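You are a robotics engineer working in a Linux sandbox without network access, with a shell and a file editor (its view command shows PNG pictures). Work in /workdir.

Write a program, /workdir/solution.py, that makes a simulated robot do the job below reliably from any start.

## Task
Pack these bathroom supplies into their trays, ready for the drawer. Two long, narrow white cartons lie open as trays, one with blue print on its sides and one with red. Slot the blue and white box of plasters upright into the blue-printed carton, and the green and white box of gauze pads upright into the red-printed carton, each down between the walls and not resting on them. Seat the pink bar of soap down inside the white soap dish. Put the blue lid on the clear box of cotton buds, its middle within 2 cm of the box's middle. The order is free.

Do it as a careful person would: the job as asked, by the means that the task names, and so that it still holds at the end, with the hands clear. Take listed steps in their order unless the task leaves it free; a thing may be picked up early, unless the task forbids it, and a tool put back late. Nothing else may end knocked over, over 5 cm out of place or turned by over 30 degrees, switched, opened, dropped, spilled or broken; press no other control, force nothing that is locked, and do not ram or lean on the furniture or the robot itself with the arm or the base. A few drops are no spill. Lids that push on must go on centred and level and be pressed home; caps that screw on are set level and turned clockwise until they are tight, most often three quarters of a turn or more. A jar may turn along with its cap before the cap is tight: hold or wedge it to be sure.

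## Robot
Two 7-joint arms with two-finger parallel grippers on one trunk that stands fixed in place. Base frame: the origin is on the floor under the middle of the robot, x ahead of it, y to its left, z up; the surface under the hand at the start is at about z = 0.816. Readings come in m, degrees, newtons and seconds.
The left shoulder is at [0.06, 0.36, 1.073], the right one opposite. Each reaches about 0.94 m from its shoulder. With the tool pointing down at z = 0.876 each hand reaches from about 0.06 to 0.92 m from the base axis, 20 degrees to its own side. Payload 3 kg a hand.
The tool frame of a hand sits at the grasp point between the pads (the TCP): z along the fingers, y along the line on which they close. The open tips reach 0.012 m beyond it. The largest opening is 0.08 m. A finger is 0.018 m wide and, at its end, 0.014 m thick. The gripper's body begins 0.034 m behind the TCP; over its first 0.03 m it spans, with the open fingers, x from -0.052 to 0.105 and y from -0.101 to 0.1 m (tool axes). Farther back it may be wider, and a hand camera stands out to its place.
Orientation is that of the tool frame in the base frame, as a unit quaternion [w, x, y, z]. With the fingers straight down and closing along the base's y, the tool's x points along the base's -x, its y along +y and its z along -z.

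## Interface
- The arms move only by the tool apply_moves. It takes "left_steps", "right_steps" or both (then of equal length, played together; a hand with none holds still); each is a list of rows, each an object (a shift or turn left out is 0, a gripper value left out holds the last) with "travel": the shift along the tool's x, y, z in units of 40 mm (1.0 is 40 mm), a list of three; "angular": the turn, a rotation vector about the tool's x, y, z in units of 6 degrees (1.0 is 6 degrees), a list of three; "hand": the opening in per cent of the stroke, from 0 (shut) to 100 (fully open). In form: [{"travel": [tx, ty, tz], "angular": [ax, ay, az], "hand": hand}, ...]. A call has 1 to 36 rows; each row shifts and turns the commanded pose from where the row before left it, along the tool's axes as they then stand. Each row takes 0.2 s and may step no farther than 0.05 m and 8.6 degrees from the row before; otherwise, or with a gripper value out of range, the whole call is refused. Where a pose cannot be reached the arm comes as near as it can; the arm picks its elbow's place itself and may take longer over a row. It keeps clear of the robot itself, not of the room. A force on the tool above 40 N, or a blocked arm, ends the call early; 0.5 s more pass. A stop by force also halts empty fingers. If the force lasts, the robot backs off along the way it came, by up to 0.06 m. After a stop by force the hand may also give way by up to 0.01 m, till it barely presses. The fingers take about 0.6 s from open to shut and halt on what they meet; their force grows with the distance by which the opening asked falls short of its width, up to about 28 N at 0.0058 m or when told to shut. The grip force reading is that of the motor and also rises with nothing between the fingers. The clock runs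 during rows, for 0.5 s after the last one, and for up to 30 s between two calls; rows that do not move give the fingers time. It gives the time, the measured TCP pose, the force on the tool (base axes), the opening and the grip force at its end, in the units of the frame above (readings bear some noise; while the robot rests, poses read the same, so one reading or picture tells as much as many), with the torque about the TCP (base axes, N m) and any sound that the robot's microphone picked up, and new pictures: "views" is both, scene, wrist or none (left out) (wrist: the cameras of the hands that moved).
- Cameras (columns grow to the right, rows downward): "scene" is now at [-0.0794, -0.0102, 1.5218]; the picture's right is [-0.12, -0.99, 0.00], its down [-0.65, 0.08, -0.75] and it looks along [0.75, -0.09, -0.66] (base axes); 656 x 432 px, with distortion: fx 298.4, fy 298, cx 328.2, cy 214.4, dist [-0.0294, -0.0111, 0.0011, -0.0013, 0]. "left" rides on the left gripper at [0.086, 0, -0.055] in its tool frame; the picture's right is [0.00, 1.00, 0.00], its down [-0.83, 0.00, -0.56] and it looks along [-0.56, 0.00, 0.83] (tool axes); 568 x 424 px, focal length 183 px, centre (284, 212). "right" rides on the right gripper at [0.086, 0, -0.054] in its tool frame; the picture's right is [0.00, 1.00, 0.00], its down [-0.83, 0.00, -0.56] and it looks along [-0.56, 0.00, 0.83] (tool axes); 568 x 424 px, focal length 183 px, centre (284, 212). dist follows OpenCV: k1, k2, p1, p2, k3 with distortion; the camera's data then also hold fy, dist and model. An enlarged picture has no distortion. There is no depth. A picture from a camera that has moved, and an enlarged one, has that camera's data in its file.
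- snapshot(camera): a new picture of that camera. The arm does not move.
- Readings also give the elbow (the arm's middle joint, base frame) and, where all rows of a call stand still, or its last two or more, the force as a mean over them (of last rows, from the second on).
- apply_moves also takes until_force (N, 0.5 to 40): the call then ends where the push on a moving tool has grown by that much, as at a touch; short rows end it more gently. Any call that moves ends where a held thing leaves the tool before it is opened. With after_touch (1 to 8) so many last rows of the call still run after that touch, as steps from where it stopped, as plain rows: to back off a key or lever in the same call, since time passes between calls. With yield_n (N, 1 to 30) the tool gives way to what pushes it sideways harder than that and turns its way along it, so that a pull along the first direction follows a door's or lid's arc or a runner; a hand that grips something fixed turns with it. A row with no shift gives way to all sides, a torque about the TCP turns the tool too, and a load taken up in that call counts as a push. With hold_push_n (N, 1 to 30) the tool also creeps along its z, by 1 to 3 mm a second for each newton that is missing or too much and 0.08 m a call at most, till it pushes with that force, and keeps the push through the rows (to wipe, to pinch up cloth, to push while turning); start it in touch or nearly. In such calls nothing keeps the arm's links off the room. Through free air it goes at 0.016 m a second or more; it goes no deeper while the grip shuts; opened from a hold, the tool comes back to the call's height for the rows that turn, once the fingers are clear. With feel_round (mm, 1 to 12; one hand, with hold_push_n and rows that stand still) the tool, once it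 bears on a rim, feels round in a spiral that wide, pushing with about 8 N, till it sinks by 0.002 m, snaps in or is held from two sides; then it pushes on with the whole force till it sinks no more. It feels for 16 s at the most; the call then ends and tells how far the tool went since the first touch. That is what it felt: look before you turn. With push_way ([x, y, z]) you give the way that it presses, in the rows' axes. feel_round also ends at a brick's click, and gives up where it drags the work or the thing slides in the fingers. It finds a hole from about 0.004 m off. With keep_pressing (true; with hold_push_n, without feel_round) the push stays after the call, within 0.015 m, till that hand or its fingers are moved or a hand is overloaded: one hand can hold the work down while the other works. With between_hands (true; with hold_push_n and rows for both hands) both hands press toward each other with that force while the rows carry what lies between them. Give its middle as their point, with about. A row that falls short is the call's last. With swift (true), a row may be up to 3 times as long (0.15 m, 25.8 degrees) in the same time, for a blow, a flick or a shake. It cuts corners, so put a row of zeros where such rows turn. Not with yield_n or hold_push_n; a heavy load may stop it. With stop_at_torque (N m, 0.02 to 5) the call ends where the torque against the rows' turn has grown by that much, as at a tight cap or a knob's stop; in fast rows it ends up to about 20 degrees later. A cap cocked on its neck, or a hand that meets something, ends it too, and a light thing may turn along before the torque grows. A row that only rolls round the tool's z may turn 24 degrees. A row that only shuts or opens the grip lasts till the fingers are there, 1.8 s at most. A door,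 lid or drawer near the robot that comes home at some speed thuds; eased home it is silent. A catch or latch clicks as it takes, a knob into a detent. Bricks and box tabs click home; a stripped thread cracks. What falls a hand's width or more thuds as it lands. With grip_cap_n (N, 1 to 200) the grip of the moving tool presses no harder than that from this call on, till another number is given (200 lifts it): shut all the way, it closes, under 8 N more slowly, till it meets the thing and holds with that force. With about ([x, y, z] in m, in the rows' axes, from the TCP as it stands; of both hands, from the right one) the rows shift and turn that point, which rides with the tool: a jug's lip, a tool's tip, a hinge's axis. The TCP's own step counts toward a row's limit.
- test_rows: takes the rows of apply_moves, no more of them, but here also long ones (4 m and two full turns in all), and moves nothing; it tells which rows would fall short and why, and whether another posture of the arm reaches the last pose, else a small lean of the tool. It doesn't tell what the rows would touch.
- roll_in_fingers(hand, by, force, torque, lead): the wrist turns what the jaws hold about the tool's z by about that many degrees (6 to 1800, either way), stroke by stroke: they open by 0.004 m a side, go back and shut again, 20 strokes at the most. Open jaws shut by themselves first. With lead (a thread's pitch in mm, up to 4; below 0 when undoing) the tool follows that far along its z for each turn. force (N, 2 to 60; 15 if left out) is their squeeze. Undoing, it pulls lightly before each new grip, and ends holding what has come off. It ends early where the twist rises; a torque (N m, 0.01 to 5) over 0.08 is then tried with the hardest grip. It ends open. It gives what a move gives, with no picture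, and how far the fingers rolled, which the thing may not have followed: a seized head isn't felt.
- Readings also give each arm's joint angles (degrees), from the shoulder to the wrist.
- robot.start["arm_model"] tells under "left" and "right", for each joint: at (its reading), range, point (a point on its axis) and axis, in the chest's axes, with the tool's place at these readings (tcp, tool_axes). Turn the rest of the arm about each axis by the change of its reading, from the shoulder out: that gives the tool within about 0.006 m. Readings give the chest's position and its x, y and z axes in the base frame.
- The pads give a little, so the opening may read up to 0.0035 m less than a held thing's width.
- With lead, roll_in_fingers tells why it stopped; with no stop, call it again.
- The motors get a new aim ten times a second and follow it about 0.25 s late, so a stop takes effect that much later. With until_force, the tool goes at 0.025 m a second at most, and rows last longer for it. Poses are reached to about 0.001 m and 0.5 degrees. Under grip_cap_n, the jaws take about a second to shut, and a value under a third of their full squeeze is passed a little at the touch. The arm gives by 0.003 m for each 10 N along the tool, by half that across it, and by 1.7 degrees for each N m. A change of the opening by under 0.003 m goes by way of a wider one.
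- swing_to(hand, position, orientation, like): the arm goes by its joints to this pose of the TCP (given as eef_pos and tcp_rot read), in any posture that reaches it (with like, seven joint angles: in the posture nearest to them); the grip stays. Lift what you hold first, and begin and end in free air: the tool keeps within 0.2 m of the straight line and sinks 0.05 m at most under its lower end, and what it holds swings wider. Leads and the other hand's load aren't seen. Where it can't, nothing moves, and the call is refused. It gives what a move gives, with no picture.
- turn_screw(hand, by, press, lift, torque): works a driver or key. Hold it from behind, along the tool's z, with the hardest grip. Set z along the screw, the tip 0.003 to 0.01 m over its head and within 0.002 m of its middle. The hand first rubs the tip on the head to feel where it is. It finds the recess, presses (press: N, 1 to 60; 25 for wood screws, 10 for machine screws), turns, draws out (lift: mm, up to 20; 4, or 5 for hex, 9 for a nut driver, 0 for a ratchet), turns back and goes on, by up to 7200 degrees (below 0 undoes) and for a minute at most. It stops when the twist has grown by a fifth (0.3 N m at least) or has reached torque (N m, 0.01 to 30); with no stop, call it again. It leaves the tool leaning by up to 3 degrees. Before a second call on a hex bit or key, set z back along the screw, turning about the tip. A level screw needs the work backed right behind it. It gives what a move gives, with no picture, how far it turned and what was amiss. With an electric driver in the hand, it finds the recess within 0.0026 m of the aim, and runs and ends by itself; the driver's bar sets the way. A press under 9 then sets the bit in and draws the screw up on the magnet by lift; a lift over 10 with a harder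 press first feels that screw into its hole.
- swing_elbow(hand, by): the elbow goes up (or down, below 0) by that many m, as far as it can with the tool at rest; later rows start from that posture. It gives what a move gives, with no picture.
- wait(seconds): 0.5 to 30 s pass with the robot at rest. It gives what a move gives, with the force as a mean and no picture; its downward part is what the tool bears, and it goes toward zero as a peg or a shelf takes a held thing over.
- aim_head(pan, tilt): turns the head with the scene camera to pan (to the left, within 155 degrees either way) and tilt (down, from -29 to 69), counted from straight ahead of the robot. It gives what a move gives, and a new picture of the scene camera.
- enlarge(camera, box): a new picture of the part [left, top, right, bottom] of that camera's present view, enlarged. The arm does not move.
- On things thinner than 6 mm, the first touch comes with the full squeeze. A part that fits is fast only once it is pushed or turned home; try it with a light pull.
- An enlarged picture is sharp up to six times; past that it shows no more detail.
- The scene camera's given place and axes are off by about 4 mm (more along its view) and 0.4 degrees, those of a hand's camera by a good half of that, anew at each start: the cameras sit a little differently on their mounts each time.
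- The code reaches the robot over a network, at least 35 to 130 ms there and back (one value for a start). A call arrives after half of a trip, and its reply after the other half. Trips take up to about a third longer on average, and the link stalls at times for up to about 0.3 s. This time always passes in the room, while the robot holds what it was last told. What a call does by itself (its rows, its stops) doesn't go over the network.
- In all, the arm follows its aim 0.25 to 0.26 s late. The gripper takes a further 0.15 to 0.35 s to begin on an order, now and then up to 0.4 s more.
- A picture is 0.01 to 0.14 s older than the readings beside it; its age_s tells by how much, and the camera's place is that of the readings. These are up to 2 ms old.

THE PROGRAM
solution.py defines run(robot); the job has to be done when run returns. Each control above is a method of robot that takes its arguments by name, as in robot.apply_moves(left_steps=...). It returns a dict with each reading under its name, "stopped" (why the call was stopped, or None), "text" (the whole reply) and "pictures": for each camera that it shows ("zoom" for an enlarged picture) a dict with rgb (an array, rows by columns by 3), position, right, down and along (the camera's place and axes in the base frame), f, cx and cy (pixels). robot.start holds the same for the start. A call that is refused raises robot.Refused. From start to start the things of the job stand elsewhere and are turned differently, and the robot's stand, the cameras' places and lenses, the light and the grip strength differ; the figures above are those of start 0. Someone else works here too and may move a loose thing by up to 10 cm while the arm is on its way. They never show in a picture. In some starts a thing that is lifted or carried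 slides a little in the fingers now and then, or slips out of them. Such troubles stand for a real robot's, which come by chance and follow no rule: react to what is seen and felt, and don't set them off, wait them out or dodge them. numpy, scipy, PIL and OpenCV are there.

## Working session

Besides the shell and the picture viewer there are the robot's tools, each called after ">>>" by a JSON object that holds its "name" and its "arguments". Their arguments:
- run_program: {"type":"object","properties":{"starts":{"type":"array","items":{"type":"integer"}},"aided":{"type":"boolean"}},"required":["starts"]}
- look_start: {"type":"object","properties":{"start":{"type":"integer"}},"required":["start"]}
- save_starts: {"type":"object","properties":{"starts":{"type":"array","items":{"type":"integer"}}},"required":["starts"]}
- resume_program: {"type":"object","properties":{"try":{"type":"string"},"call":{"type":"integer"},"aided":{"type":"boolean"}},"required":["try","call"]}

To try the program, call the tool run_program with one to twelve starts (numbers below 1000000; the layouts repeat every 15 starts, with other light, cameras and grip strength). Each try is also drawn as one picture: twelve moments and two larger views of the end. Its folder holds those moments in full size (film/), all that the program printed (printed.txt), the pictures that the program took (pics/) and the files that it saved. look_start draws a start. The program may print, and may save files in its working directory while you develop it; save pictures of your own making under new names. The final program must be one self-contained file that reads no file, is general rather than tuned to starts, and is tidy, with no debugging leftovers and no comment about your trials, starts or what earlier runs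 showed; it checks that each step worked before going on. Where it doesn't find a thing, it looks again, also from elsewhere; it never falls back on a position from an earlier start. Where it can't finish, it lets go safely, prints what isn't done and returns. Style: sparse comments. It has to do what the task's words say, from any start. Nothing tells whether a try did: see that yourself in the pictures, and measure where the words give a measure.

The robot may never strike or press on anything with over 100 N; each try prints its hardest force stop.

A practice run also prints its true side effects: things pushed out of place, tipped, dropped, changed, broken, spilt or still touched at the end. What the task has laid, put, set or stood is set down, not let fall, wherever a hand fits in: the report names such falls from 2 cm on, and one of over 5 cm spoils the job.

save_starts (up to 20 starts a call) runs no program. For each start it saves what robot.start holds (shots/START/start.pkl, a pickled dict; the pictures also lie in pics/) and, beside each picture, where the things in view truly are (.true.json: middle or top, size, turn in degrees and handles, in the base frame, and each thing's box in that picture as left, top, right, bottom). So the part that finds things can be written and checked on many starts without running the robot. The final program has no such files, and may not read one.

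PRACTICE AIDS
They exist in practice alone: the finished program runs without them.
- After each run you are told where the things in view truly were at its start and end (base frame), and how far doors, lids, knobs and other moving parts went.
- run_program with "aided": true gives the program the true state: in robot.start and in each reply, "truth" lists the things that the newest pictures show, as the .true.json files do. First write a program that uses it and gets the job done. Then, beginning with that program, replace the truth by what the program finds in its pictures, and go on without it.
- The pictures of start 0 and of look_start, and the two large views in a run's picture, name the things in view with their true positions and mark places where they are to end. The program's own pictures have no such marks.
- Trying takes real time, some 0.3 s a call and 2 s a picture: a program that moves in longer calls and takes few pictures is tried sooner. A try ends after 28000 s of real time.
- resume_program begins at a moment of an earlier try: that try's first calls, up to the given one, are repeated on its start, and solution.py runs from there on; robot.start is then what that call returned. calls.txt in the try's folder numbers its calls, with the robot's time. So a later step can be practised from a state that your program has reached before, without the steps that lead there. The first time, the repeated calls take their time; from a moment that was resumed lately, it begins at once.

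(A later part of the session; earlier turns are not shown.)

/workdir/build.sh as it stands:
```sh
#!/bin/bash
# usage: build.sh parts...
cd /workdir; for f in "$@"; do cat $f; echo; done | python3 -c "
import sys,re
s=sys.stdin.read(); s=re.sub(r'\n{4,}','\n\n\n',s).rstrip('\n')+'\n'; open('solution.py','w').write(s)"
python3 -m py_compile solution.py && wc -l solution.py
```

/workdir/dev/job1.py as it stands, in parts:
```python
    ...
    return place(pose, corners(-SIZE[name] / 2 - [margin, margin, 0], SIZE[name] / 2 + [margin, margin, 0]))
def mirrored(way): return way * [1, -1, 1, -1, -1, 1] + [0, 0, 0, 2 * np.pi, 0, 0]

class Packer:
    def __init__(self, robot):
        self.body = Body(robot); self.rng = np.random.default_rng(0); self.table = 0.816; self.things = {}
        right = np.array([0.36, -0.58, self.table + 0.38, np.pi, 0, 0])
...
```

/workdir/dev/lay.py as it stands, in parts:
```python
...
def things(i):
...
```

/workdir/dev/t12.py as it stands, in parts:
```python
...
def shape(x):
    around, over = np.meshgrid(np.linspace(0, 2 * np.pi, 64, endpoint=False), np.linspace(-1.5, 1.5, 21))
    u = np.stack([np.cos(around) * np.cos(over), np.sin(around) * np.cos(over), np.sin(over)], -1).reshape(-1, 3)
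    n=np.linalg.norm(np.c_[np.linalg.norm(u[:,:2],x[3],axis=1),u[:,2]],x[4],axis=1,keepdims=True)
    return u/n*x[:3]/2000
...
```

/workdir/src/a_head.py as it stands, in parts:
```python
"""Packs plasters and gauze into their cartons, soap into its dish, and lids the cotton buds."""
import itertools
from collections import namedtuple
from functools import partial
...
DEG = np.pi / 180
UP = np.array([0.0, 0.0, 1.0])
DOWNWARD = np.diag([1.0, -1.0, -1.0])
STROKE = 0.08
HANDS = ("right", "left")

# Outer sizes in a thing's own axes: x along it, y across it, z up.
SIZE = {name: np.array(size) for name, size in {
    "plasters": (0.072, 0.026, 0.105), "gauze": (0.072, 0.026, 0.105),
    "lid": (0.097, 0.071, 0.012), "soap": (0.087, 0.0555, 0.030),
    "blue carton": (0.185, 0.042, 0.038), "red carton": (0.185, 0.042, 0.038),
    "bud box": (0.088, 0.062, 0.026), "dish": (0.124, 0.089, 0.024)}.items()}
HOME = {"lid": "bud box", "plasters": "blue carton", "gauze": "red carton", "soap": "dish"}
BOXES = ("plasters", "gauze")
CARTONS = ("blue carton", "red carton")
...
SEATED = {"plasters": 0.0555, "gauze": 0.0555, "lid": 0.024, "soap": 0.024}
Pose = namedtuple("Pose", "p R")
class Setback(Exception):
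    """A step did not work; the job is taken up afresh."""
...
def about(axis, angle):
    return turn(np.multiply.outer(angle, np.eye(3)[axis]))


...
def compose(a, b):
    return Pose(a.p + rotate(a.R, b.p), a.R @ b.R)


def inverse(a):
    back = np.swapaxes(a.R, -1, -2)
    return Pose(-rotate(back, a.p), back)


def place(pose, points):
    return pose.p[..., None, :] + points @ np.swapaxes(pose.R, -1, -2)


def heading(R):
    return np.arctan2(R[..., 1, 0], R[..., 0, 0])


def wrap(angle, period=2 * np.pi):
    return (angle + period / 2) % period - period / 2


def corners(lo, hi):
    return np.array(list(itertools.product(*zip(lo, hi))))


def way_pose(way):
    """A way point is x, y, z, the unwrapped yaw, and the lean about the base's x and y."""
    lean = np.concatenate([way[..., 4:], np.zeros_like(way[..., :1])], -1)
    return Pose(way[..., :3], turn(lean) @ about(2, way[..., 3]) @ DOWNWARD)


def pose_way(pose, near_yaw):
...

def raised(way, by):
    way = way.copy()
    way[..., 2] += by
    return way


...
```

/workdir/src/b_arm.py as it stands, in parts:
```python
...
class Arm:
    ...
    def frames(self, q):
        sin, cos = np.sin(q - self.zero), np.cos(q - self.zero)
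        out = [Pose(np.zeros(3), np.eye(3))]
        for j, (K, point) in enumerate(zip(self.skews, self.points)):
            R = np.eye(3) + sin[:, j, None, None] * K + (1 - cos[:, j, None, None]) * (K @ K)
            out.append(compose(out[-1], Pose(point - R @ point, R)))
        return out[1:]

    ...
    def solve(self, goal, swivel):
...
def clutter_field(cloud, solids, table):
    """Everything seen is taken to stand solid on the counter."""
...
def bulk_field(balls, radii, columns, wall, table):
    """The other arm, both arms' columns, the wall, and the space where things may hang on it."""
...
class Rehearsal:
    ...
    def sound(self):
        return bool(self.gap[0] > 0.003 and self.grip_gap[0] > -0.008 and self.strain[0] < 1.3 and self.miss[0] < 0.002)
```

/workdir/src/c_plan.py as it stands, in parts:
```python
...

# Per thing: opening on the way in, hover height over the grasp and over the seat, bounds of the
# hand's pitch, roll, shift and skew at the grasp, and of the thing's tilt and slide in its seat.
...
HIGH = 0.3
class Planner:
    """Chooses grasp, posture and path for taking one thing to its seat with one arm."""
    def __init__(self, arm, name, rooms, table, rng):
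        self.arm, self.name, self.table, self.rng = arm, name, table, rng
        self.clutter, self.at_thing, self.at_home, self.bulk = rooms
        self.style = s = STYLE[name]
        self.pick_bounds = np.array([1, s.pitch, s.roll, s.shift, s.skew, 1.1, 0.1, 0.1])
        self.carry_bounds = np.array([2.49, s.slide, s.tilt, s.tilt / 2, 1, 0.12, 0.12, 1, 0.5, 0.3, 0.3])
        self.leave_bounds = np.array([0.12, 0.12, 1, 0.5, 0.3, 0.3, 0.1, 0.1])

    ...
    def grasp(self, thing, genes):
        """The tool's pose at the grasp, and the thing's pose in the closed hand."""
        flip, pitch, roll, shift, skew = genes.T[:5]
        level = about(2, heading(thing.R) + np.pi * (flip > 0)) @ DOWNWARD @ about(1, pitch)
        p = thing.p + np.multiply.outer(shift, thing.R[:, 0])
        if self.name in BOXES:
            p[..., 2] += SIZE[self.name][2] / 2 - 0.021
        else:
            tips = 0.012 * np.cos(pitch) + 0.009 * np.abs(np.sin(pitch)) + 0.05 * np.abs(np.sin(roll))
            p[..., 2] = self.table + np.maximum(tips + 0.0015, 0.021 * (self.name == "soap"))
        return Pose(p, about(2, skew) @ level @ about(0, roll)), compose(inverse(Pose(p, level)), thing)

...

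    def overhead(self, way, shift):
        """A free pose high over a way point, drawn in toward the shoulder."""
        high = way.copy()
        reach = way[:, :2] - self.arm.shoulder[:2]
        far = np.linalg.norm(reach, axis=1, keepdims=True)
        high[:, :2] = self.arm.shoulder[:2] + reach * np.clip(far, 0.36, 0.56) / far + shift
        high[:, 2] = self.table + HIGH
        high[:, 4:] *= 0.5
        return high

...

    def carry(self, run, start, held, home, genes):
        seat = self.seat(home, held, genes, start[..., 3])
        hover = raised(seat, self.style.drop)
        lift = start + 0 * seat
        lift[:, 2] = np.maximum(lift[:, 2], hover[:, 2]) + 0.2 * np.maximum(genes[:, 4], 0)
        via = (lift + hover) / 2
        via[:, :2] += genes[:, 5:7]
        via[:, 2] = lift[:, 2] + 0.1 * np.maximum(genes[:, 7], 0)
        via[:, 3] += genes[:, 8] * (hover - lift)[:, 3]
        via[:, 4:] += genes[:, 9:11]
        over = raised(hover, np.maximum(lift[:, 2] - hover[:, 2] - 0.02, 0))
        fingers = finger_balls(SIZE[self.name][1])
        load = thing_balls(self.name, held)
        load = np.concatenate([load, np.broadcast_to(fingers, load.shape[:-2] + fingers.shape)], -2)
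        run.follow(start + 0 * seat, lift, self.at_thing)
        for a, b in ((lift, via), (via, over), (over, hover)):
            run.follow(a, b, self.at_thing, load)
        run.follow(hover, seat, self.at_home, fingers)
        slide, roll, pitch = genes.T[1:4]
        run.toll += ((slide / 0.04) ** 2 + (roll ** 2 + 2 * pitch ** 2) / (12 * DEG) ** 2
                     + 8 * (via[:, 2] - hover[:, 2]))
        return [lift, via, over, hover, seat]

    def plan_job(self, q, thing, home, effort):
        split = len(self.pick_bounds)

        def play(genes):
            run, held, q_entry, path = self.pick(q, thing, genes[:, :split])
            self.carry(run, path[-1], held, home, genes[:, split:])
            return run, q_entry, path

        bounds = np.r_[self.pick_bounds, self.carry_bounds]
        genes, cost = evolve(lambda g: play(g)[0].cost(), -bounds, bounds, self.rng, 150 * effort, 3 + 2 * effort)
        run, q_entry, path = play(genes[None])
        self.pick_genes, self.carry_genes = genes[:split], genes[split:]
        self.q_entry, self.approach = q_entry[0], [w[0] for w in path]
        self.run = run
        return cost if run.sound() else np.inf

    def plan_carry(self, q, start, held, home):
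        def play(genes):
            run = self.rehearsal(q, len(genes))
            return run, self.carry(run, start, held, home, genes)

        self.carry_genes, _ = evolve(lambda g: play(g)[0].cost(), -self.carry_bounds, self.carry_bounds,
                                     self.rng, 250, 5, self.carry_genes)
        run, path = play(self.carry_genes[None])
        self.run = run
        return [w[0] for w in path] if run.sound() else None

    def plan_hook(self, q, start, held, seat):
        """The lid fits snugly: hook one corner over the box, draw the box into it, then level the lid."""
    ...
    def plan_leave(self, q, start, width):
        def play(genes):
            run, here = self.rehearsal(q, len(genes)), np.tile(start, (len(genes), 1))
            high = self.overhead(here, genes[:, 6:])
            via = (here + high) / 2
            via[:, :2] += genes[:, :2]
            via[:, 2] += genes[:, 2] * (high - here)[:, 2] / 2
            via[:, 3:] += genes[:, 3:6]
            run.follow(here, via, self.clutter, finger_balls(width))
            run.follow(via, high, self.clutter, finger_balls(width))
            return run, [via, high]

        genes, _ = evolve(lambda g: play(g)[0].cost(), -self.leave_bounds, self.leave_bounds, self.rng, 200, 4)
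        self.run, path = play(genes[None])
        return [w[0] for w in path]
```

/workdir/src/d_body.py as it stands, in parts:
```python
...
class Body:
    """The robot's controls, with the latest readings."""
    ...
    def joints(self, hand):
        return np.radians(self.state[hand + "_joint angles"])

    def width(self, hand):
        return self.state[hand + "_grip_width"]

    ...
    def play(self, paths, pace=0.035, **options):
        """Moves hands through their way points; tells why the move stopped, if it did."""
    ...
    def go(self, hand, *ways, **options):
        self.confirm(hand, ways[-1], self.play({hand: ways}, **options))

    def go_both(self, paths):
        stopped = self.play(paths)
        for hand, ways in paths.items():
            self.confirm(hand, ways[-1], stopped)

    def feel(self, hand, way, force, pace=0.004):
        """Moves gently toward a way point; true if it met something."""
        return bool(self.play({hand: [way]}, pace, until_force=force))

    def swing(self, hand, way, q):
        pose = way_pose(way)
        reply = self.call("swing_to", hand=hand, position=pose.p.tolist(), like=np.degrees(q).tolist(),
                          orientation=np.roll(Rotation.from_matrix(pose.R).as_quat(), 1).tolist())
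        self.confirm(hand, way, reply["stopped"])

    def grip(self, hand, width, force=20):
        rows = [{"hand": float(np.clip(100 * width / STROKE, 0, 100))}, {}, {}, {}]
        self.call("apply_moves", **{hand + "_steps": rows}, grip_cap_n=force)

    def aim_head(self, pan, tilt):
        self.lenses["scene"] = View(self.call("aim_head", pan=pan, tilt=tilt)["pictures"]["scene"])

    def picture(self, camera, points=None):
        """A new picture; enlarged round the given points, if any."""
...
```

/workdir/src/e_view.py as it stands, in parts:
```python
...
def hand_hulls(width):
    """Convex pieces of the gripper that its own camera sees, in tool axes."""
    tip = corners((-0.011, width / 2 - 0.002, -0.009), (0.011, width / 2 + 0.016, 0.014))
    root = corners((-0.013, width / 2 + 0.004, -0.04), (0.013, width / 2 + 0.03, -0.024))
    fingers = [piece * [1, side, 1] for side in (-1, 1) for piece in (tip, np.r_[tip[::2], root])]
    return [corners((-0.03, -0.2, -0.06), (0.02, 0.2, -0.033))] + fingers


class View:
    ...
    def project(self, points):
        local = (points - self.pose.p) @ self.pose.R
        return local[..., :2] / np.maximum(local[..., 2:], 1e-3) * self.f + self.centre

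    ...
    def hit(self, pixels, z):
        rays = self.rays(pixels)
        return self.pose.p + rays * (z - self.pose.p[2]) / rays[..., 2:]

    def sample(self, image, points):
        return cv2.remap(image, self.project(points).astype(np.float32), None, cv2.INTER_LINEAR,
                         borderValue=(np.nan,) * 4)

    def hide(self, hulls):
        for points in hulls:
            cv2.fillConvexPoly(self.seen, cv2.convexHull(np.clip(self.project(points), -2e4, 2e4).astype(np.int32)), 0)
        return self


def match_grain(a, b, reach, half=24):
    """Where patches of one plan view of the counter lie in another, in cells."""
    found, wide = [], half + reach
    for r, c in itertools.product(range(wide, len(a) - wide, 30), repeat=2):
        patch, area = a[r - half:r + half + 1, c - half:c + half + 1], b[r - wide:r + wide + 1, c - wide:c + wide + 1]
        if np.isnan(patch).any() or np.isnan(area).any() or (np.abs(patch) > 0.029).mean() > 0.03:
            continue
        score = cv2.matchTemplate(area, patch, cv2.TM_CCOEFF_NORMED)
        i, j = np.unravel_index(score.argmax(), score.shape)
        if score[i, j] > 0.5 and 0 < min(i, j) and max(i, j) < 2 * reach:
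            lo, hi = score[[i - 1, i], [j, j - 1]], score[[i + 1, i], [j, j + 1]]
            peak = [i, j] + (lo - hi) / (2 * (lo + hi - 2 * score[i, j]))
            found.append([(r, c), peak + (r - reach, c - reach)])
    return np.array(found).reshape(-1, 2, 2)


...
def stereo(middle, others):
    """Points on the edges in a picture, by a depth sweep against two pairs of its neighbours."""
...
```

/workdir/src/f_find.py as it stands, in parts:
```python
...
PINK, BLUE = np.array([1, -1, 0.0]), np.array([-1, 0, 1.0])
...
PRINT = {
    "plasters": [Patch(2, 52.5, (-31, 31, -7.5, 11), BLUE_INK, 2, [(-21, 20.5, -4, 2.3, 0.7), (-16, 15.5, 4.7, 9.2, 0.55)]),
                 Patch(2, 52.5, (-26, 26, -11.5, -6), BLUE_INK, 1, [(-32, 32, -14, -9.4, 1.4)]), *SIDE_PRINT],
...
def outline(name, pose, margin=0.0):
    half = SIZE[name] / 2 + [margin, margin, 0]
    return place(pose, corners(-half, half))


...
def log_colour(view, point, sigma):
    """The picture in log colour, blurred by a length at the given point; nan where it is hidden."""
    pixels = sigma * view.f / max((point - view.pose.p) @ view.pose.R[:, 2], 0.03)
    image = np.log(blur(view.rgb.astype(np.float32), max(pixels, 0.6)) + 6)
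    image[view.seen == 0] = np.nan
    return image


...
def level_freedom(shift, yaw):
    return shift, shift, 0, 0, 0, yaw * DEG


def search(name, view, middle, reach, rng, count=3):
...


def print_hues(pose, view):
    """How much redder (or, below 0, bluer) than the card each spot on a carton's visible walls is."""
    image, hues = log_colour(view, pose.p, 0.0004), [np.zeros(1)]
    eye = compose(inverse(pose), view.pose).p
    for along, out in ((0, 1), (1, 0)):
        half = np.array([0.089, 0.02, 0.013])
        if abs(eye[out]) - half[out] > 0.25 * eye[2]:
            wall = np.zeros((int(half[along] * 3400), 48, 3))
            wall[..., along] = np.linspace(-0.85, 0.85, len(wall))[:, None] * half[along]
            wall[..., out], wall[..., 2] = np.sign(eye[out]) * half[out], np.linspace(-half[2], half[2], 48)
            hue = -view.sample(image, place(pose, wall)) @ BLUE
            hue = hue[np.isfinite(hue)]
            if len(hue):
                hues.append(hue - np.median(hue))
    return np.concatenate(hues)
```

```bash
cd /workdir && python3 - <<'E'
s=open('src/f_find.py').read()
a=s.index('def print_hues')
s=s[:a]+'''def carton_name(pose, view):
    """Which carton this is, by the colour of the print on its visible walls; None if it shows none."""
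    image, hues = log_colour(view, pose.p, 0.0004), [np.zeros(1)]
    eye, half = compose(inverse(pose), view.pose).p, np.array([0.089, 0.02, 0.013])
    for along, out in ((0, 1), (1, 0)):
        if abs(eye[out]) - half[out] > 0.25 * eye[2]:
            wall = np.zeros((int(half[along] * 3400), 48, 3))
            wall[..., along] = np.linspace(-0.85, 0.85, len(wall))[:, None] * half[along]
            wall[..., out], wall[..., 2] = np.sign(eye[out]) * half[out], np.linspace(-half[2], half[2], 48)
            hue = view.sample(image, place(pose, wall)) @ BLUE
            hue = hue[np.isfinite(hue)]
            if len(hue):
                hues.append(hue - np.median(hue))
    red, blue = np.abs(np.percentile(np.concatenate(hues), [0.5, 99.5]))
    return "blue carton" if blue > 0.1 + 2 * red else "red carton" if red > 0.18 + 2 * blue else None
'''
open('src/f_find.py','w').write(s)

s=open('src/c_plan.py').read()
a=s.index('# Per thing: opening'); b=s.index('HIGH = ')
s=s[:a]+'''# Per thing: opening on the way in, height of the grasp over its middle, heights over the grasp for the
# two looks, height over the seat, squeeze, bounds of the hand's pitch, roll, shift and skew at the grasp,
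# and bounds of the thing's tilt and slide in its seat.
Style = namedtuple("Style", "opening height hover low drop squeeze pitch roll shift skew tilt slide")
BOX_STYLE = Style(0.056, 0.0315, 0.065, 0.045, 0.053, 15, 20 * DEG, 0, 0, 0, 0, 0.03)
STYLE = {"plasters": BOX_STYLE, "gauze": BOX_STYLE,
         "lid": Style(0.08, 0.0078, 0.06, 0.028, 0.035, 22, 20 * DEG, 0, 0, 0, 0, 0),
         "soap": Style(0.078, 0.006, 0.06, 0.038, 0.055, 22, 45 * DEG, 10 * DEG, 0.012, 22 * DEG, 24 * DEG, 0)}
'''+s[b:]
a=s.index('        level = about(2, heading(thing.R)'); b=s.index('    def overhead')
s=s[:a]+'''        square = thing.R @ about(2, np.pi * (flip > 0)) @ DOWNWARD @ about(1, pitch)
        R = about(2, skew) @ square @ about(0, roll)
        p = thing.p + np.multiply.outer(shift, thing.R[:, 0]) + self.style.height * thing.R[:, 2]
        tips = place(Pose(p, R), corners((-0.009, -0.05, 0.012), (0.009, 0.05, 0.012)))
        p[..., 2] += np.maximum(self.table + 0.0018 - tips[..., 2].min(-1), 0)
        return Pose(p, R), compose(inverse(Pose(p, square)), thing)

    def seat(self, goal, held, genes, near_yaw):
        """The way point at which the held thing is at its goal."""
        turns, slide, roll, pitch = genes.T[:4]
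        hand_yaw = pose_way(Pose(held.p, np.swapaxes(held.R, -1, -2)), 0).T[3]
        yaw = near_yaw + wrap(heading(goal.R) + hand_yaw - near_yaw, np.pi) + np.pi * np.round(turns)
        p = goal.p + np.multiply.outer(slide, goal.R[:, 0])
        p[..., 2] += 0.008 * (self.name == "soap") + 0.035 * np.hypot(roll, pitch)
        R = about(2, yaw - hand_yaw) @ about(0, roll) @ about(1, pitch)
        return pose_way(compose(Pose(p, R), inverse(held)), yaw)

'''+s[b:]
s=s.replace('def carry(self, run, start, held, home, genes):\n        seat = self.seat(home,','def carry(self, run, start, held, goal, genes):\n        seat = self.seat(goal,')
s=s.replace('def plan_job(self, q, thing, home, effort)','def plan_job(self, q, thing, goal, effort)').replace('held, home, genes[:, split:]','held, goal, genes[:, split:]')
s=s.replace('def plan_carry(self, q, start, held, home)','def plan_carry(self, q, start, held, goal)').replace('self.carry(run, start, held, home, genes)','self.carry(run, start, held, goal, genes)')
s=s.replace('''        self.run = run
        return cost if run.sound() else np.inf''','''        self.cost, self.gap = cost if run.sound() else np.inf, run.gap[0]
        return self''').replace("        self.run = run\n","").replace("self.run, path = play(genes[None])\n        return [w[0] for w in path]","return [w[0] for w in play(genes[None])[1]]")
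s=s.replace("self.arm, self.name, self.table, self.rng = arm, name, table, rng","self.arm, self.hand, self.name, self.table, self.rng = arm, arm.hand, name, table, rng")
open('src/c_plan.py','w').write(s)
s=open('src/a_head.py').read().replace("import itertools\nfrom collections import namedtuple","import copy\nimport itertools\nfrom collections import Counter, namedtuple")
s=s.replace('''def raised(''','''def mirrored(way):
    return way * [1, -1, 1, -1, -1, 1] + [0, 0, 0, 2 * np.pi, 0, 0]


def raised(''').replace('''def corners(lo''','''def tilt_of(pose):
    return np.arccos(np.clip(pose.R[2, 2], -1, 1))


def corners(lo''').replace('HANDS = ("right", "left")','HANDS = ("right", "left")\nOTHER = {"right": "left", "left": "right"}')
open('src/a_head.py','w').write(s)
s=open('src/e_view.py').read()
a=s.index('    def hide('); b=s.index('def match_grain')
s=s[:a]+'''    def without(self, hulls):
        """The same view, blind to what these convex bodies cover."""
        view = copy.copy(self)
        view.seen = self.seen.copy()
        for points in hulls:
            cv2.fillConvexPoly(view.seen, cv2.convexHull(np.clip(self.project(points), -2e4, 2e4).astype(np.int32)), 0)
        return view

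    def hide(self, hulls):
        self.seen = self.without(hulls).seen
        return self


'''+s[b:]
open('src/e_view.py','w').write(s)
E
cat > src/g_look.py <<'E'
# ---------------------------------------------------------------- looking

# The least score at which a thing counts as seen.
SURE = {"plasters": 0.66, "gauze": 0.66, "lid": 0.55, "soap": 0.48,
        "blue carton": 0.52, "red carton": 0.52, "bud box": 0.68, "dish": 0.58}
TILES = ((0.42, 0.15), (0.42, -0.17), (0.42, -0.47), (0.77, 0.02), (0.77, -0.3))
# Hand poses for calibration: yaw, two leans, and where the spot on the counter lies in tool axes.
CALIBRATION = ((180, 0, 0, (0.086, 0, 0.28)), (180, 0, 0, (0.06, 0.09, 0.2)), (180, 0, -22, (0.03, 0, 0.2)),
               (260, 0, 0, (-0.01, 0, 0.18)), (270, 22, 0, (0.086, 0, 0.24)), (340, 0, 0, (0, 0, 0.2)))


def square(middle, half):
    return middle + corners((-half, -half, 0), (half, half, 0))


class Lookout:
    """Keeps track of the counter, the job's things and the clutter."""

    def __init__(self, body, rng):
        self.body, self.rng = body, rng
        self.table, self.wall, self.cloud, self.things = 0.816, None, None, {}

    def rest(self, name):
        return self.table + SIZE[name][2] / 2

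    def parking(self, hand):
        way = np.array([0.36, -0.58, self.table + 0.38, np.pi, 0, 0])
        way = mirrored(way) if hand == "left" else way
        return way, self.body.arms[hand].solve(way_pose(way[None]), np.zeros(1))[0][0]

    def park(self, *hands):
        for hand in hands:
            way, q = self.parking(hand)
            if np.abs(self.body.joints(hand) - q).max() > 25 * DEG or np.abs(self.body.way(hand) - way).max() > 0.03:
                self.body.swing(hand, way, q)

    def calibrate(self):
        body = self.body
        self.park(*HANDS)
        for x, y in ((0.44, 0.42), (0.42, 0.33), (0.48, 0.5)):
            spots = {hand: np.array([x, y * body.arms[hand].side, self.table]) for hand in HANDS}
            pictures = {hand: [] for hand in HANDS}
            for *angles, at in CALIBRATION:
                way = np.r_[0, 0, 0, np.radians(angles)]
                way[:3] = spots["right"] - way_pose(way).R @ at
                body.go_both({"right": [way], "left": [mirrored(way)]})
                for hand in HANDS:
                    pictures[hand].append(body.picture(hand, square(spots[hand], 0.06)))
            body.go_both({hand: [self.parking(hand)[0]] for hand in HANDS})
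            fixes, tables, counts = zip(*[calibrate(pictures[hand], spots[hand]) for hand in HANDS])
            if min(counts) >= 80 and np.ptp(tables) < 0.003:
                body.fixes.update(zip(HANDS, fixes))
                self.table = np.average(tables, weights=counts)
                return
        print("The hand cameras could not be calibrated; going on without.")

    def look(self, hand, points=None, fingers=True):
        """A hand's view, blind to the gripper itself."""
        hulls = hand_hulls(self.body.width(hand))[:None if fingers else 1]
        return self.body.view(hand, points).without(place(self.body.pose(hand), hull) for hull in hulls)

    def masked(self, view, name):
        """The view without the taller things that may cover this one."""
        covers = () if name in BOXES else BOXES + ("soap",) * (name == "dish")
        return view.without(outline(n, self.things[n], 0.003) for n in covers if n in self.things)

    def survey(self):
        self.park(*HANDS)
        self.body.aim_head(-12, 47)
        return [self.body.view("scene", square(np.r_[tile, self.table + 0.02], 0.18)) for tile in TILES]

    def overlook(self, point, aside=0.0):
        """Brings a hand high over a point, or as near as it gets with ease."""
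        hand = "left" if point[1] > 0.04 and point[0] < 0.6 or point[1] > 0.15 else "right"
        arm = self.body.arms[hand]
        reach = point[:2] + [0.02, aside * arm.side] - arm.shoulder[:2]
        far = np.linalg.norm(reach)
        x, y = arm.shoulder[:2] + reach * np.clip(far, 0.34, 0.64) / far
        self.park(OTHER[hand])
        self.body.go(hand, np.array([min(x, 0.66), y, self.table + HIGH, np.pi, 0, 0]))
        return hand

    def sightings(self, name, views):
        fits = []
        for view in views:
            view = self.masked(view, name)
            middle = view.hit(np.array(view.seen.shape[::-1]) / 2, self.rest(name))
            fits += [fit for fit in search(name, view, middle, 0.22, self.rng)
                     if fit.share > 0.4 and fit.score > SURE[name] - 0.15
                     and (name not in CARTONS or carton_name(fit.pose, view) == name)]
        return [fit.pose for fit in sorted(fits, key=lambda fit: -fit.score * min(fit.share / 0.6, 1))[:3]]

    def guesses(self, name, last, tiles):
        """Where it was, then what the head's camera shows, then what the hands' show from all over."""
        if last is not None:
            yield last
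        yield from self.sightings(name, tiles or self.survey())
        spots = [np.r_[spot, self.table] for spot in itertools.product((0.4, 0.72), (0.3, 0, -0.3, -0.6))]
        for spot in sorted(spots, key=lambda spot: np.linalg.norm(spot - (spots[1] if last is None else last.p))):
            yield from self.sightings(name, [self.look(self.overlook(spot), square(spot, 0.17))])

    def inspect(self, name, guess):
        """The thing's exact pose, if it is near the guess."""
        points = outline(name, guess, 0.04)
        views = [self.masked(self.look(self.overlook(guess.p), points), name)]
        fit = search(name, views[0], guess.p, 0.035, self.rng)[0]
        if name in HOME and fit.score > SURE[name] - 0.25:
            views.append(self.masked(self.look(self.overlook(guess.p, 0.11), points), name))
            fit = refine(name, fit.pose, views, (0.006, 0.006, 0.012, 10 * DEG, 10 * DEG, 3 * DEG), self.rng)
            for height in (self.rest(name), self.table + SEATED[name]):
                if abs(fit.pose.p[2] - height) < 0.004:
                    level = Pose(np.r_[fit.pose.p[:2], height], about(2, heading(fit.pose.R)))
                    level = refine(name, level, views, level_freedom(0.004, 2), self.rng)
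                    fit = level if level.score > fit.score - 0.04 else fit
        return fit.pose if fit.score > SURE[name] and fit.share > 0.35 else None

    def find(self, name, tiles=None):
        for guess in self.guesses(name, self.things.pop(name, None), tiles):
            pose = self.inspect(name, guess)
            if pose is not None:
                self.things[name] = pose
                return True
        return False

    def scan(self):
        """Maps the clutter and the wall behind it."""
        self.park("left")
        cloud = []
        for y in (0.0, -0.28):
            views = []
            for dx, dy in ((0, 0.05), (0.045, 0), (0, 0), (-0.045, 0), (0, -0.05)):
                self.body.go("right", np.array([0.64 + dx, y + dy, self.table + 0.314, np.pi, 0, 0]))
                views.append(self.look("right"))
            cloud.append(stereo(views[2], [views[k] for k in (0, 4, 1, 3)]))
        cloud = np.concatenate(cloud)
        cloud = cloud[cKDTree(cloud).query_ball_point(cloud, 0.007, return_length=True) >= 8]
        x, y, height = (cloud - self.table * UP).T
        self.wall = np.percentile(x[(height > 0.06) & (np.abs(y + 0.15) < 0.5)], 90)
        keep = (height > 0.008) & (height < HIGH - 0.03) & (x < self.wall - 0.02)
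        for name, pose in self.things.items():
            keep &= (np.abs(place(inverse(pose), cloud)) > SIZE[name] / 2 + 0.013).any(1)
        self.cloud = cloud[keep]

    def clutter(self, *skip):
        return clutter_field(self.cloud, [outline(n, pose) for n, pose in self.things.items() if n not in skip],
                             self.table)

    def rooms(self, name, hand):
        """Obstacles with everything, without the thing, without its home too, and the bulky ones."""
        other = self.body.arms[OTHER[hand]]
        balls = other.balls(other.frames(self.parking(other.hand)[1][None]))[0]
        columns = [arm.shoulder for arm in self.body.arms.values()]
        return (self.clutter(), self.clutter(name), self.clutter(name, HOME[name]),
                bulk_field(balls, other.radii, columns, self.wall, self.table))

E
cat > src/h_job.py <<'E'
# ---------------------------------------------------------------- the job

ORDER = ("soap", "lid", "gauze", "plasters")
ATTEMPTS = 5
# How far a packed thing's middle may lie from its home's, along it and across it.
LEEWAY = {"plasters": (0.06, 0.008), "gauze": (0.06, 0.008), "lid": (0.01, 0.01), "soap": (0.02, 0.018)}


class Errand:
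    """Takes one thing to its goal along a plan."""

    def __init__(self, lookout, plan):
        self.lookout, self.body, self.rng, self.plan = lookout, lookout.body, lookout.rng, plan
        self.name, self.hand, self.style = plan.name, plan.hand, plan.style
        self.origin = lookout.things[self.name]
        self.held = self.grip_view = None

    def way(self):
        return self.body.way(self.hand)

    def sight(self, pose, margin):
        view = self.lookout.look(self.hand, outline(self.name, pose, margin), fingers=self.name not in BOXES)
        return self.lookout.masked(view, self.name)

    def track(self):
        """Where the thing lies now; it must not have moved much."""
        was = self.lookout.things[self.name]
        fit = refine(self.name, was, [self.sight(was, 0.02)], level_freedom(0.008, 7), self.rng)
        step = compose(inverse(self.origin), fit.pose)
        if fit.score < SURE[self.name] - 0.08 or np.linalg.norm(step.p) > 0.006 or abs(heading(step.R)) > 5 * DEG:
            raise Setback("it is not where it was")
        self.lookout.things[self.name] = fit.pose
        return fit.pose

    def holding(self):
        return self.held is not None and abs(self.body.width(self.hand) - SIZE[self.name][1]) < 0.006

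    def pick(self):
        body, hand, plan = self.body, self.hand, self.plan
        entry, *path, grasp = plan.approach
        self.lookout.park(OTHER[hand])
        body.grip(hand, self.style.opening)
        body.swing(hand, entry, plan.q_entry)
        for pace in (0.035, 0.012):
            body.go(hand, *path, pace=pace)
            tool, held = plan.grasp(self.track(), plan.pick_genes[None])
            grasp = pose_way(tool, grasp[3])[0]
            path = [raised(grasp, self.style.low)]
        if body.feel(hand, grasp, 5) and self.way()[2] > grasp[2] + 0.003:
            raise Setback("a finger met something on the way down")
        self.held = Pose(held.p[0], held.R[0])
        body.grip(hand, 0, self.style.squeeze)
        if not self.holding():
            raise Setback("the grip missed")
        thing = compose(body.pose(hand), self.held)
        self.grip_view = self.sight(thing, 0.015), thing
        fit = refine(self.name, thing, self.grip_view[:1], (0.01, 0.001, 0, 0, 0, 2 * DEG), self.rng)
        if fit.score < 0.35 or np.linalg.norm(fit.pose.p - thing.p) > 0.008:
            raise Setback("the grip is off its mark")
        body.go(hand, raised(grasp, 0.012), pace=0.006)

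    def check_hold(self):
        """Measures how the thing sits in the fingers, as it may have slid."""
        if not self.holding():
            raise Setback("it is no longer in the fingers")
        tool = self.body.pose(self.hand)
        thing = compose(tool, self.held)
        views = [self.sight(thing, 0.015)]
        same, slid = (refine(self.name, thing, views, freedom, self.rng, self.grip_view) for freedom in
                      (np.zeros(6), (0.012, 0.001, 0.012, DEG, 20 * DEG, 2 * DEG)))
        if slid.score > same.score + 0.04 and slid.score > 0.35:
            self.held = compose(inverse(tool), slid.pose)
        elif same.score < 0.25:
            raise Setback("it has shifted in the fingers")

    def carry(self, goal):
        """Brings the thing over its goal; gives the way point at which it is there."""
        self.check_hold()
        path = self.plan.plan_carry(self.body.joints(self.hand), self.way(), self.held, goal)
        if path is None:
            raise Setback("there is no clear way to carry it")
        self.body.go(self.hand, *path[:-1], pace=0.02)
        return self.aim(goal)

    def aim(self, goal):
        self.check_hold()
        genes = self.plan.carry_genes * (np.arange(len(self.plan.carry_genes)) > 0)
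        return self.plan.seat(goal, self.held, genes[None], self.way()[3])[0]

    def check_home(self):
        name = HOME[self.name]
        home = self.lookout.things[name]
        load = outline(self.name, compose(self.body.pose(self.hand), self.held), 0.003)
        view = self.lookout.look(self.hand, outline(name, home, 0.025)).without([load])
        fit = refine(name, home, [view], level_freedom(0.002, 1.5), self.rng)
        if fit.share > 0.12 and fit.score < SURE[name] - 0.22:
            raise Setback(f"the {name} is not where it was")

    def lower(self, seat):
        """Lowers the thing into its seat; true if it went all the way."""
        body, hand = self.body, self.hand
        if self.name == "lid":
            near, *hook = self.plan.plan_hook(body.joints(hand), body.way(hand, seat[3]), self.held, seat)
            body.go(hand, near, pace=0.005)
            met = body.press(hand, hook, 4, 0.002) or body.feel(hand, raised(hook[-1], -0.01), 5, 0.002)
            return met and self.way()[2] < seat[2] + 0.004
        body.go(hand, raised(seat, self.style.drop - 0.012), pace=0.005)
        met = body.feel(hand, raised(seat, -0.008 * (self.name in BOXES)), 3.5, 0.003)
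        return (met or self.name == "soap") and self.way()[2] < seat[2] + 0.012

    def deliver(self, goal):
        seat = self.carry(goal)
        for shift in ((0, 0), (0, 0), (0.002, 0.002), (-0.002, -0.002)):
            self.check_home()
            if self.lower(seat + np.r_[goal.R[:, :2] @ shift, 0, 0, 0]):
                return self.release()
            self.body.go(self.hand, raised(self.way(), 0.012), raised(seat, self.style.drop), pace=0.006)
            seat = self.aim(goal)
        raise Setback("it would not go into its seat")

    def release(self):
        self.lookout.things[self.name] = compose(self.body.pose(self.hand), self.held)
        self.held = None
        self.body.grip(self.hand, self.body.width(self.hand) + (0.01 if self.name == "soap" else 0.025))

    def put_back(self):
        """Sets the thing down where it was taken from."""
        spot = Pose(np.r_[self.origin.p[:2], self.lookout.rest(self.name)], about(2, heading(self.origin.R)))
        thing = compose(self.body.pose(self.hand), self.held)
        if np.linalg.norm((thing.p - spot.p)[:2]) > 0.015:
            self.plan.carry_bounds[1:4] = 0
            self.plan.carry_genes[1:4] = 0
            try:
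                self.carry(spot)
            except Setback as setback:
                print(f"Putting back the {self.name}: {setback}.")
        if self.holding():
            thing = compose(self.body.pose(self.hand), self.held)
            self.body.feel(self.hand, raised(self.way(), spot.p[2] - thing.p[2] - 0.006), 3.5)

    def withdraw(self):
        """Lets go safely and takes the hand out of the way."""
        body, hand = self.body, self.hand
        if self.holding():
            self.put_back()
        if self.held is not None:
            self.release()
        if self.way()[2] < self.lookout.table + HIGH - 0.03:
            clear = max(self.lookout.rest(self.name) + self.style.height + self.style.drop - self.way()[2], 0)
            body.play({hand: [raised(self.way(), max(clear, 0.04))]}, 0.01)
            self.plan.clutter = self.lookout.clutter()
            body.play({hand: self.plan.plan_leave(body.joints(hand), self.way(), body.width(hand))})
        body.grip(hand, STROKE)
        self.lookout.park(hand)


class Packer:
    def __init__(self, robot):
        self.body, self.rng = Body(robot), np.random.default_rng(0)
        self.lookout = Lookout(self.body, self.rng)
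        self.things, self.done, self.attempts = self.lookout.things, set(), Counter()

    def prepare(self):
        self.lookout.calibrate()
        tiles = self.lookout.survey()
        for name in (*BOXES, *CARTONS, "bud box", "lid", "soap", "dish"):
            self.lookout.find(name, tiles)
        self.lookout.scan()

    def goal(self, name):
        home = self.things[HOME[name]]
        return Pose(np.r_[home.p[:2], self.lookout.table + SEATED[name]], home.R)

    def plan(self, name):
        plans, effort = [], 4 if name == "soap" else 2
        for hand, arm in self.body.arms.items():
            if all(np.linalg.norm((self.things[n].p - arm.shoulder)[:2]) < 0.9 for n in (name, HOME[name])):
                planner = Planner(arm, name, self.lookout.rooms(name, hand), self.lookout.table, self.rng)
                q = self.lookout.parking(hand)[1]
                plans.append(planner.plan_job(q, self.things[name], self.goal(name), effort))
        return min((plan for plan in plans if np.isfinite(plan.cost)), key=lambda plan: plan.cost, default=None)

    def choose(self, names):
        """The first thing with room to spare, or else the one with the most."""
        plans = []
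        for name in names:
            if all(n in self.things or self.lookout.find(n) for n in (name, HOME[name])):
                plans += filter(None, [self.plan(name)])
            if plans and plans[-1].gap > 0.006:
                break
        return max(plans, key=lambda plan: plan.gap, default=None)

    def verify(self, name):
        """Looks afresh whether a thing is packed."""
        self.done.discard(name)
        if not self.lookout.find(name):
            return
        thing = self.things[name]
        seated = abs(thing.p[2] - self.lookout.table - SEATED[name]) < 0.004 and tilt_of(thing) < 8 * DEG
        if name == "lid" and seated:
            self.things["bud box"] = Pose(np.r_[thing.p[:2], self.lookout.rest("bud box")], about(2, heading(thing.R)))
        elif not self.lookout.find(HOME[name]) and name != "lid":
            return
        if seated and (np.abs(compose(inverse(self.things[HOME[name]]), thing).p[:2]) < LEEWAY[name]).all():
            self.done.add(name)

    def pack(self, plan):
        name, errand = plan.name, Errand(self.lookout, plan)
        self.attempts[name] += 1
        try:
            errand.pick()
            errand.deliver(self.goal(name))
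        except Setback as setback:
            print(f"The {name}: {setback}.")
        finally:
            errand.withdraw()
        self.verify(name)

    def work(self):
        unchecked = set()
        while True:
            plan = self.choose([n for n in ORDER if n not in self.done and self.attempts[n] < ATTEMPTS])
            if plan:
                unchecked = set(self.done)
                self.pack(plan)
            elif unchecked:
                self.verify(unchecked.pop())
            else:
                return


def run(robot):
    packer = Packer(robot)
    try:
        packer.prepare()
        packer.work()
        packer.lookout.park(*HANDS)
    except Setback as setback:
        print(f"Stopped: {setback}.")
    for name in ORDER:
        print(f"{name} -> {HOME[name]}: {'done' if name in packer.done else 'NOT DONE'}")
E
python3 - <<'E'
s=open('/workdir/src/d_body.py').read()
a=s.index('    def feel('); b=s.index('    def swing(')
s=s[:a]+'''    def press(self, hand, ways, force, pace):
        """Moves gently through way points; true if it met something."""
        stopped = self.play({hand: ways}, pace, until_force=force)
        if stopped and "left the tool" in stopped:
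            raise Setback("it slipped from the fingers")
        return bool(stopped)

    def feel(self, hand, way, force, pace=0.004):
        return self.press(hand, [way], force, pace)

'''+s[b:]
open('/workdir/src/d_body.py','w').write(s)
E
cat > dev/spy.py <<'E'

# ---- dev only: logging
import pickle, time, inspect as _inspect, traceback
OUT = open('out.txt', 'w')
_print = print
def print(*a): _print(*a); _print('>>', *a, file=OUT, flush=True)
def say(*a): _print(*a, file=OUT, flush=True)
np.set_printoptions(precision=1, suppress=True, linewidth=200)
NAMES = {'box of plasters': 'plasters', 'box of gauze pads': 'gauze', 'cotton bud box lid': 'lid', 'bar of soap': 'soap', 'cotton bud box': 'bud box', 'soap dish': 'dish'}
LOG = []; TRUE = {}; OTHERS = {}; K = []; NCALL = [0]; PIC = [0]
def where():
    out, name = [], ''
    for f in _inspect.stack(0)[2:]:
        if f.function in ('inspect', 'survey', 'calibrate', 'scan', 'track', 'pick', 'check_hold', 'check_home', 'lower', 'withdraw', 'carry', 'guesses', 'release', 'put_back', 'locate'):
            L = f.frame.f_locals; return f.function + ' ' + str(L.get('name') or getattr(L.get('self'), 'name', ''))
    return ''
_call = Body.call
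def call(self, control, **a):
    r = _call(self, control, **a); NCALL[0] += 1; tag = where().strip()
    for o in r.get('truth') or []:
        n = NAMES.get(o['name'])
        if o['name'] == 'toothpaste box' and 'centre' in o and K:
            cs = [k for k in CARTONS if k in TRUE] if all(k in TRUE for k in CARTONS) else []
            if cs: n = min(cs, key=lambda k: np.linalg.norm(np.array(TRUE[k]['centre']) - o['centre']))
            elif all(k in K[0].things for k in CARTONS): n = min(CARTONS, key=lambda k: np.linalg.norm(K[0].things[k].p - o['centre']))
        if n == 'dish' and 'centre' not in o: o = dict(o, centre=[*o['top'][:2], 0.828])
        if n and 'centre' in o:
            if n in TRUE and np.linalg.norm(np.array(TRUE[n]['centre']) - o['centre']) > 0.0025 and not (ERR and ERR[0].name == n and ERR[0].held is not None):
                say('   MOVED', n, TRUE[n]['centre'], TRUE[n]['yaw'], '->', o['centre'], o['yaw'], o.get('tilt'), 'at', tag, self.state['time'])
            TRUE[n] = dict(o, seen=len(LOG))
    for cam, p in (r.get('pictures') or {}).items():
        cam = a.get('camera', cam)
        LOG.append(dict(tag=tag, cam=cam, pic=p, call=NCALL[0], fix=self.fixes[cam].copy(), true=dict(TRUE), things={n: tuple(p) for n, p in K[0].things.items()} if K else {},
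                        state={k: v for k, v in self.state.items() if k not in ('pictures', 'text', 'arm_model', 'truth')}))
    if r.get('stopped') and 'as much as was asked' not in r['stopped']: say('   STOP', tag, 'call', NCALL[0], r['stopped'][:110])
    return r
Body.call = call
def off(n, p):
    if n not in TRUE or p is None: return ''
    o = TRUE[n]; R = about(2, o['yaw'] * DEG)
    return f"err {(p.p - o['centre']) @ R * 1e3} {wrap(heading(p.R) - o['yaw'] * DEG, np.pi) / DEG:.1f} tilt {tilt_of(p) / DEG:.0f}/{o.get('tilt')}" + ('' if o['seen'] == len(LOG) - 1 else ' (old)')
FITS = []; ERR = []
_refine = refine
def refine(*a):
    f = _refine(*a); FITS.append(f); return f
def spy(cls, method, after):
    old = getattr(cls, method)
    def new(self, *a, **k):
        del FITS[:]; t = time.process_time()
        try: r = old(self, *a, **k)
        except Setback as e:
            say(f'  {method} failed #{len(LOG) - 1} call {NCALL[0]}:', e, [f'{f.score:.2f}/{f.share:.2f}' for f in FITS[-3:]]); raise
        say(f'  {method} #{len(LOG) - 1} c{NCALL[0]}', after(self, r, *a, **k), ' '.join(f'{f.score:.2f}/{f.share:.2f}' for f in FITS[-2:])); del FITS[:]
        return r
    setattr(cls, method, new)
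spy(Lookout, 'inspect', lambda s, r, n, g, *a: f"{n} {'NONE' if r is None else (r.p * 1e3).round()} {off(n, r)}")
spy(Lookout, 'calibrate', lambda s, r: f"table {s.table:.4f}")
spy(Lookout, 'scan', lambda s, r: f"wall {s.wall:.3f} {len(s.cloud)}")
spy(Errand, 'track', lambda s, r: off(s.name, r))
spy(Errand, 'pick', lambda s, r: f"w {s.body.width(s.hand)} t {s.body.state['time']}")
spy(Errand, 'check_hold', lambda s, r: off(s.name, compose(s.body.pose(s.hand), s.held)) + f" held {s.held.p * 1e3}")
spy(Errand, 'check_home', lambda s, r: '')
spy(Errand, 'lower', lambda s, r, seat: f"{r} miss {(s.way() - seat)[:3] * 1e3}")
spy(Packer, 'verify', lambda s, r, n: f"{n} {'DONE' if n in s.done else 'UNDONE'} t {s.body.state['time']}")
spy(Packer, 'plan', lambda s, r, n, *a: f"PLAN {n} " + ('NONE' if r is None else f"{r.hand} cost {r.cost:.1f} gap {r.gap * 1e3:.0f} grasp {r.pick_genes[[1, 2, 4]] / DEG} tilt {r.carry_genes[2:4] / DEG}"))
_cal = calibrate
def calibrate(*a):
    r = _cal(*a); say('  cal', r[0] * 1e3, round(r[1], 4), r[2]); return r
_init, _einit = Packer.__init__, Errand.__init__
def init(self, robot): _init(self, robot); K.append(self)
def einit(self, *a): _einit(self, *a); ERR[:] = [self]
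Packer.__init__, Errand.__init__ = init, einit
_run = run
def run(robot):
    try: _run(robot)
    except Exception: say(traceback.format_exc()); raise
    finally:
        say('END t', K[0].body.state['time'], 'cpu %.0f' % time.process_time(), 'pics', len(LOG), 'calls', NCALL[0])
        pickle.dump(LOG, open('log.pkl', 'wb'))
        L = K[0].lookout; pickle.dump(dict(table=L.table, wall=L.wall, cloud=L.cloud, fixes=K[0].body.fixes, start={k: v for k, v in robot.start.items()}), open('room.pkl', 'wb'))
E
cat > mk.sh <<'E'
#!/bin/bash
cd /workdir; ./build.sh src/a_head.py src/b_arm.py src/c_plan.py src/e_view.py src/f_find.py src/d_body.py src/g_look.py src/h_job.py "$@"
E
chmod +x mk.sh; ./mk.sh dev/spy.py
```

```text
1447 solution.py
```

>>> {"name": "run_program", "arguments": {"starts": [10,0], "aided": true}}

```text
start 10: the program ran to its end; ended at 526 s after 284 calls; force stops 0; side effects: none; picture: runs/015_start10/film.png
truly, at the start (base frame, m): box of plasters middle [0.324, 0.204, 0.868], turned 94.0 degrees; toothpaste box top [0.42, 0.03, 0.819], turned -90.0 degrees; box of gauze pads middle [0.309, 0.064, 0.868], turned 119.0 degrees; toothpaste box top [0.42, -0.25, 0.819], turned -90.0 degrees; bar of soap middle [0.646, -0.146, 0.831], turned -7.0 degrees; soap dish top [0.775, -0.265, 0.826], turned 87.0 degrees; cotton bud box lid middle [0.318, -0.535, 0.822], turned -90.0 degrees; cotton bud box middle [0.31, -0.13, 0.829], turned -90.0 degrees; lid middle [0.92, 0.12, 1.017], turned -100.0 degrees; tumbler middle [0.73, 0.18, 0.862], turned -90.0 degrees; toothbrush button middle [0.685, -0.28, 0.906], slid to -0.0 (shut 0.0, open 0.002); toothbrush pot middle [0.77, 0.05, 0.866], turned -90.0 degrees;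 toothbrush middle [0.6, 0.11, 0.824], turned -86.0 degrees; hairbrush middle [0.546, -0.41, 0.836], turned -96.0 degrees; electric toothbrush middle [0.7, -0.28, 0.923], turned -90.0 degrees; toothbrush middle [0.53, 0.1, 0.824], turned -95.0 degrees
truly, at the end (base frame, m): box of plasters middle [0.321, 0.204, 0.868], turned 91.0 degrees; toothpaste box top [0.42, 0.03, 0.819], turned -90.0 degrees; box of gauze pads middle [0.421, -0.248, 0.871], turned 91.0 degrees; toothpaste box top [0.42, -0.25, 0.819], turned -90.0 degrees; bar of soap middle [0.776, -0.27, 0.84], turned -93.0 degrees; soap dish top [0.775, -0.265, 0.826], turned 87.0 degrees; cotton bud box lid middle [0.308, -0.13, 0.84], turned -89.0 degrees; cotton bud box middle [0.309, -0.13, 0.829], turned -89.0 degrees; hairbrush middle [0.546, -0.41, 0.836], turned -96.0 degrees; small plastic bowl middle [0.575, -0.765, 0.852], turned -90.0 degrees
truly, parts that move: toothbrush button slides from 0 (shut) to 2 (open) mm: -0 at the start, -0 to -0 on the way, -0 at the end; hair dryer switch slides from 0 (shut) to 16 (open) mm: 0 at the start, 0 to 0 on the way, 0 at the end; top supply drawer slides from 0 (shut) to 400 (open) mm: 0 at the start, 0 to 0 on the way, 0 at the end
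The plasters: the grip is off its mark.
The plasters: the grip is off its mark.
The plasters: the grip is off its mark.
The plasters: the grip is off its mark.
The plasters: the grip is off its mark.
soap -> dish: done
lid -> bud box: done
gauze -> red carton: done
plasters -> blue carton: NOT DONE

start 0: the program ran to its end; ended at 519 s after 302 calls; force stops 0; side effects: none; picture: runs/015_start0/film.png
truly, at the start (base frame, m): box of plasters middle [0.396, 0.207, 0.868], turned 69.0 degrees; toothpaste box top [0.47, 0.08, 0.819], turned -90.0 degrees; box of gauze pads middle [0.378, 0.081, 0.868], turned -14.0 degrees; toothpaste box top [0.47, -0.2, 0.819], turned -90.0 degrees; bar of soap middle [0.676, -0.086, 0.831], turned -107.0 degrees; soap dish top [0.824, -0.117, 0.826], turned -63.0 degrees; cotton bud box lid middle [0.325, -0.273, 0.822], turned -90.0 degrees; cotton bud box middle [0.36, -0.08, 0.829], turned -90.0 degrees; toothbrush button middle [0.735, -0.23, 0.906], slid to -0.0 (shut 0.0, open 0.002); electric toothbrush middle [0.75, -0.23, 0.923], turned -90.0 degrees; toothbrush middle [0.58, 0.15, 0.824], turned -95.0 degrees; hairbrush middle [0.596, -0.36, 0.836], turned -96.0 degrees; toothbrush middle [0.65, 0.16, 0.824], turned -86.0 degrees; toothpaste box middle [0.47, 0.08, 0.835], turned -90.0 degrees; toothpaste box middle [0.47, -0.2, 0.835], turned -90.0 degrees; tumbler middle [0.78, 0.23, 0.862], turned -90.0 degrees
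truly, at the end (base frame, m): box of plasters middle [0.47, 0.077, 0.871], turned 90.0 degrees; toothpaste box top [0.47, 0.08, 0.819], turned -90.0 degrees; box of gauze pads middle [0.47, -0.201, 0.871], turned -90.0 degrees; toothpaste box top [0.47, -0.2, 0.819], turned -90.0 degrees; bar of soap middle [0.825, -0.121, 0.84], turned -65.0 degrees; soap dish top [0.824, -0.117, 0.826], turned -63.0 degrees; cotton bud box lid middle [0.375, -0.077, 0.84], turned -89.0 degrees; cotton bud box middle [0.373, -0.076, 0.829], turned -89.0 degrees
truly, parts that move: toothbrush button slides from 0 (shut) to 2 (open) mm: -0 at the start, -0 to -0 on the way, -0 at the end; hair dryer switch slides from 0 (shut) to 16 (open) mm: 0 at the start, 0 to 0 on the way, 0 at the end; top supply drawer slides from 0 (shut) to 400 (open) mm: 0 at the start, 0 to 0 on the way, 0 at the end
The soap: a finger met something on the way down.
The lid: the bud box is not where it was.
The lid: the bud box is not where it was.
soap -> dish: done
lid -> bud box: done
gauze -> red carton: done
plasters -> blue carton: done
```

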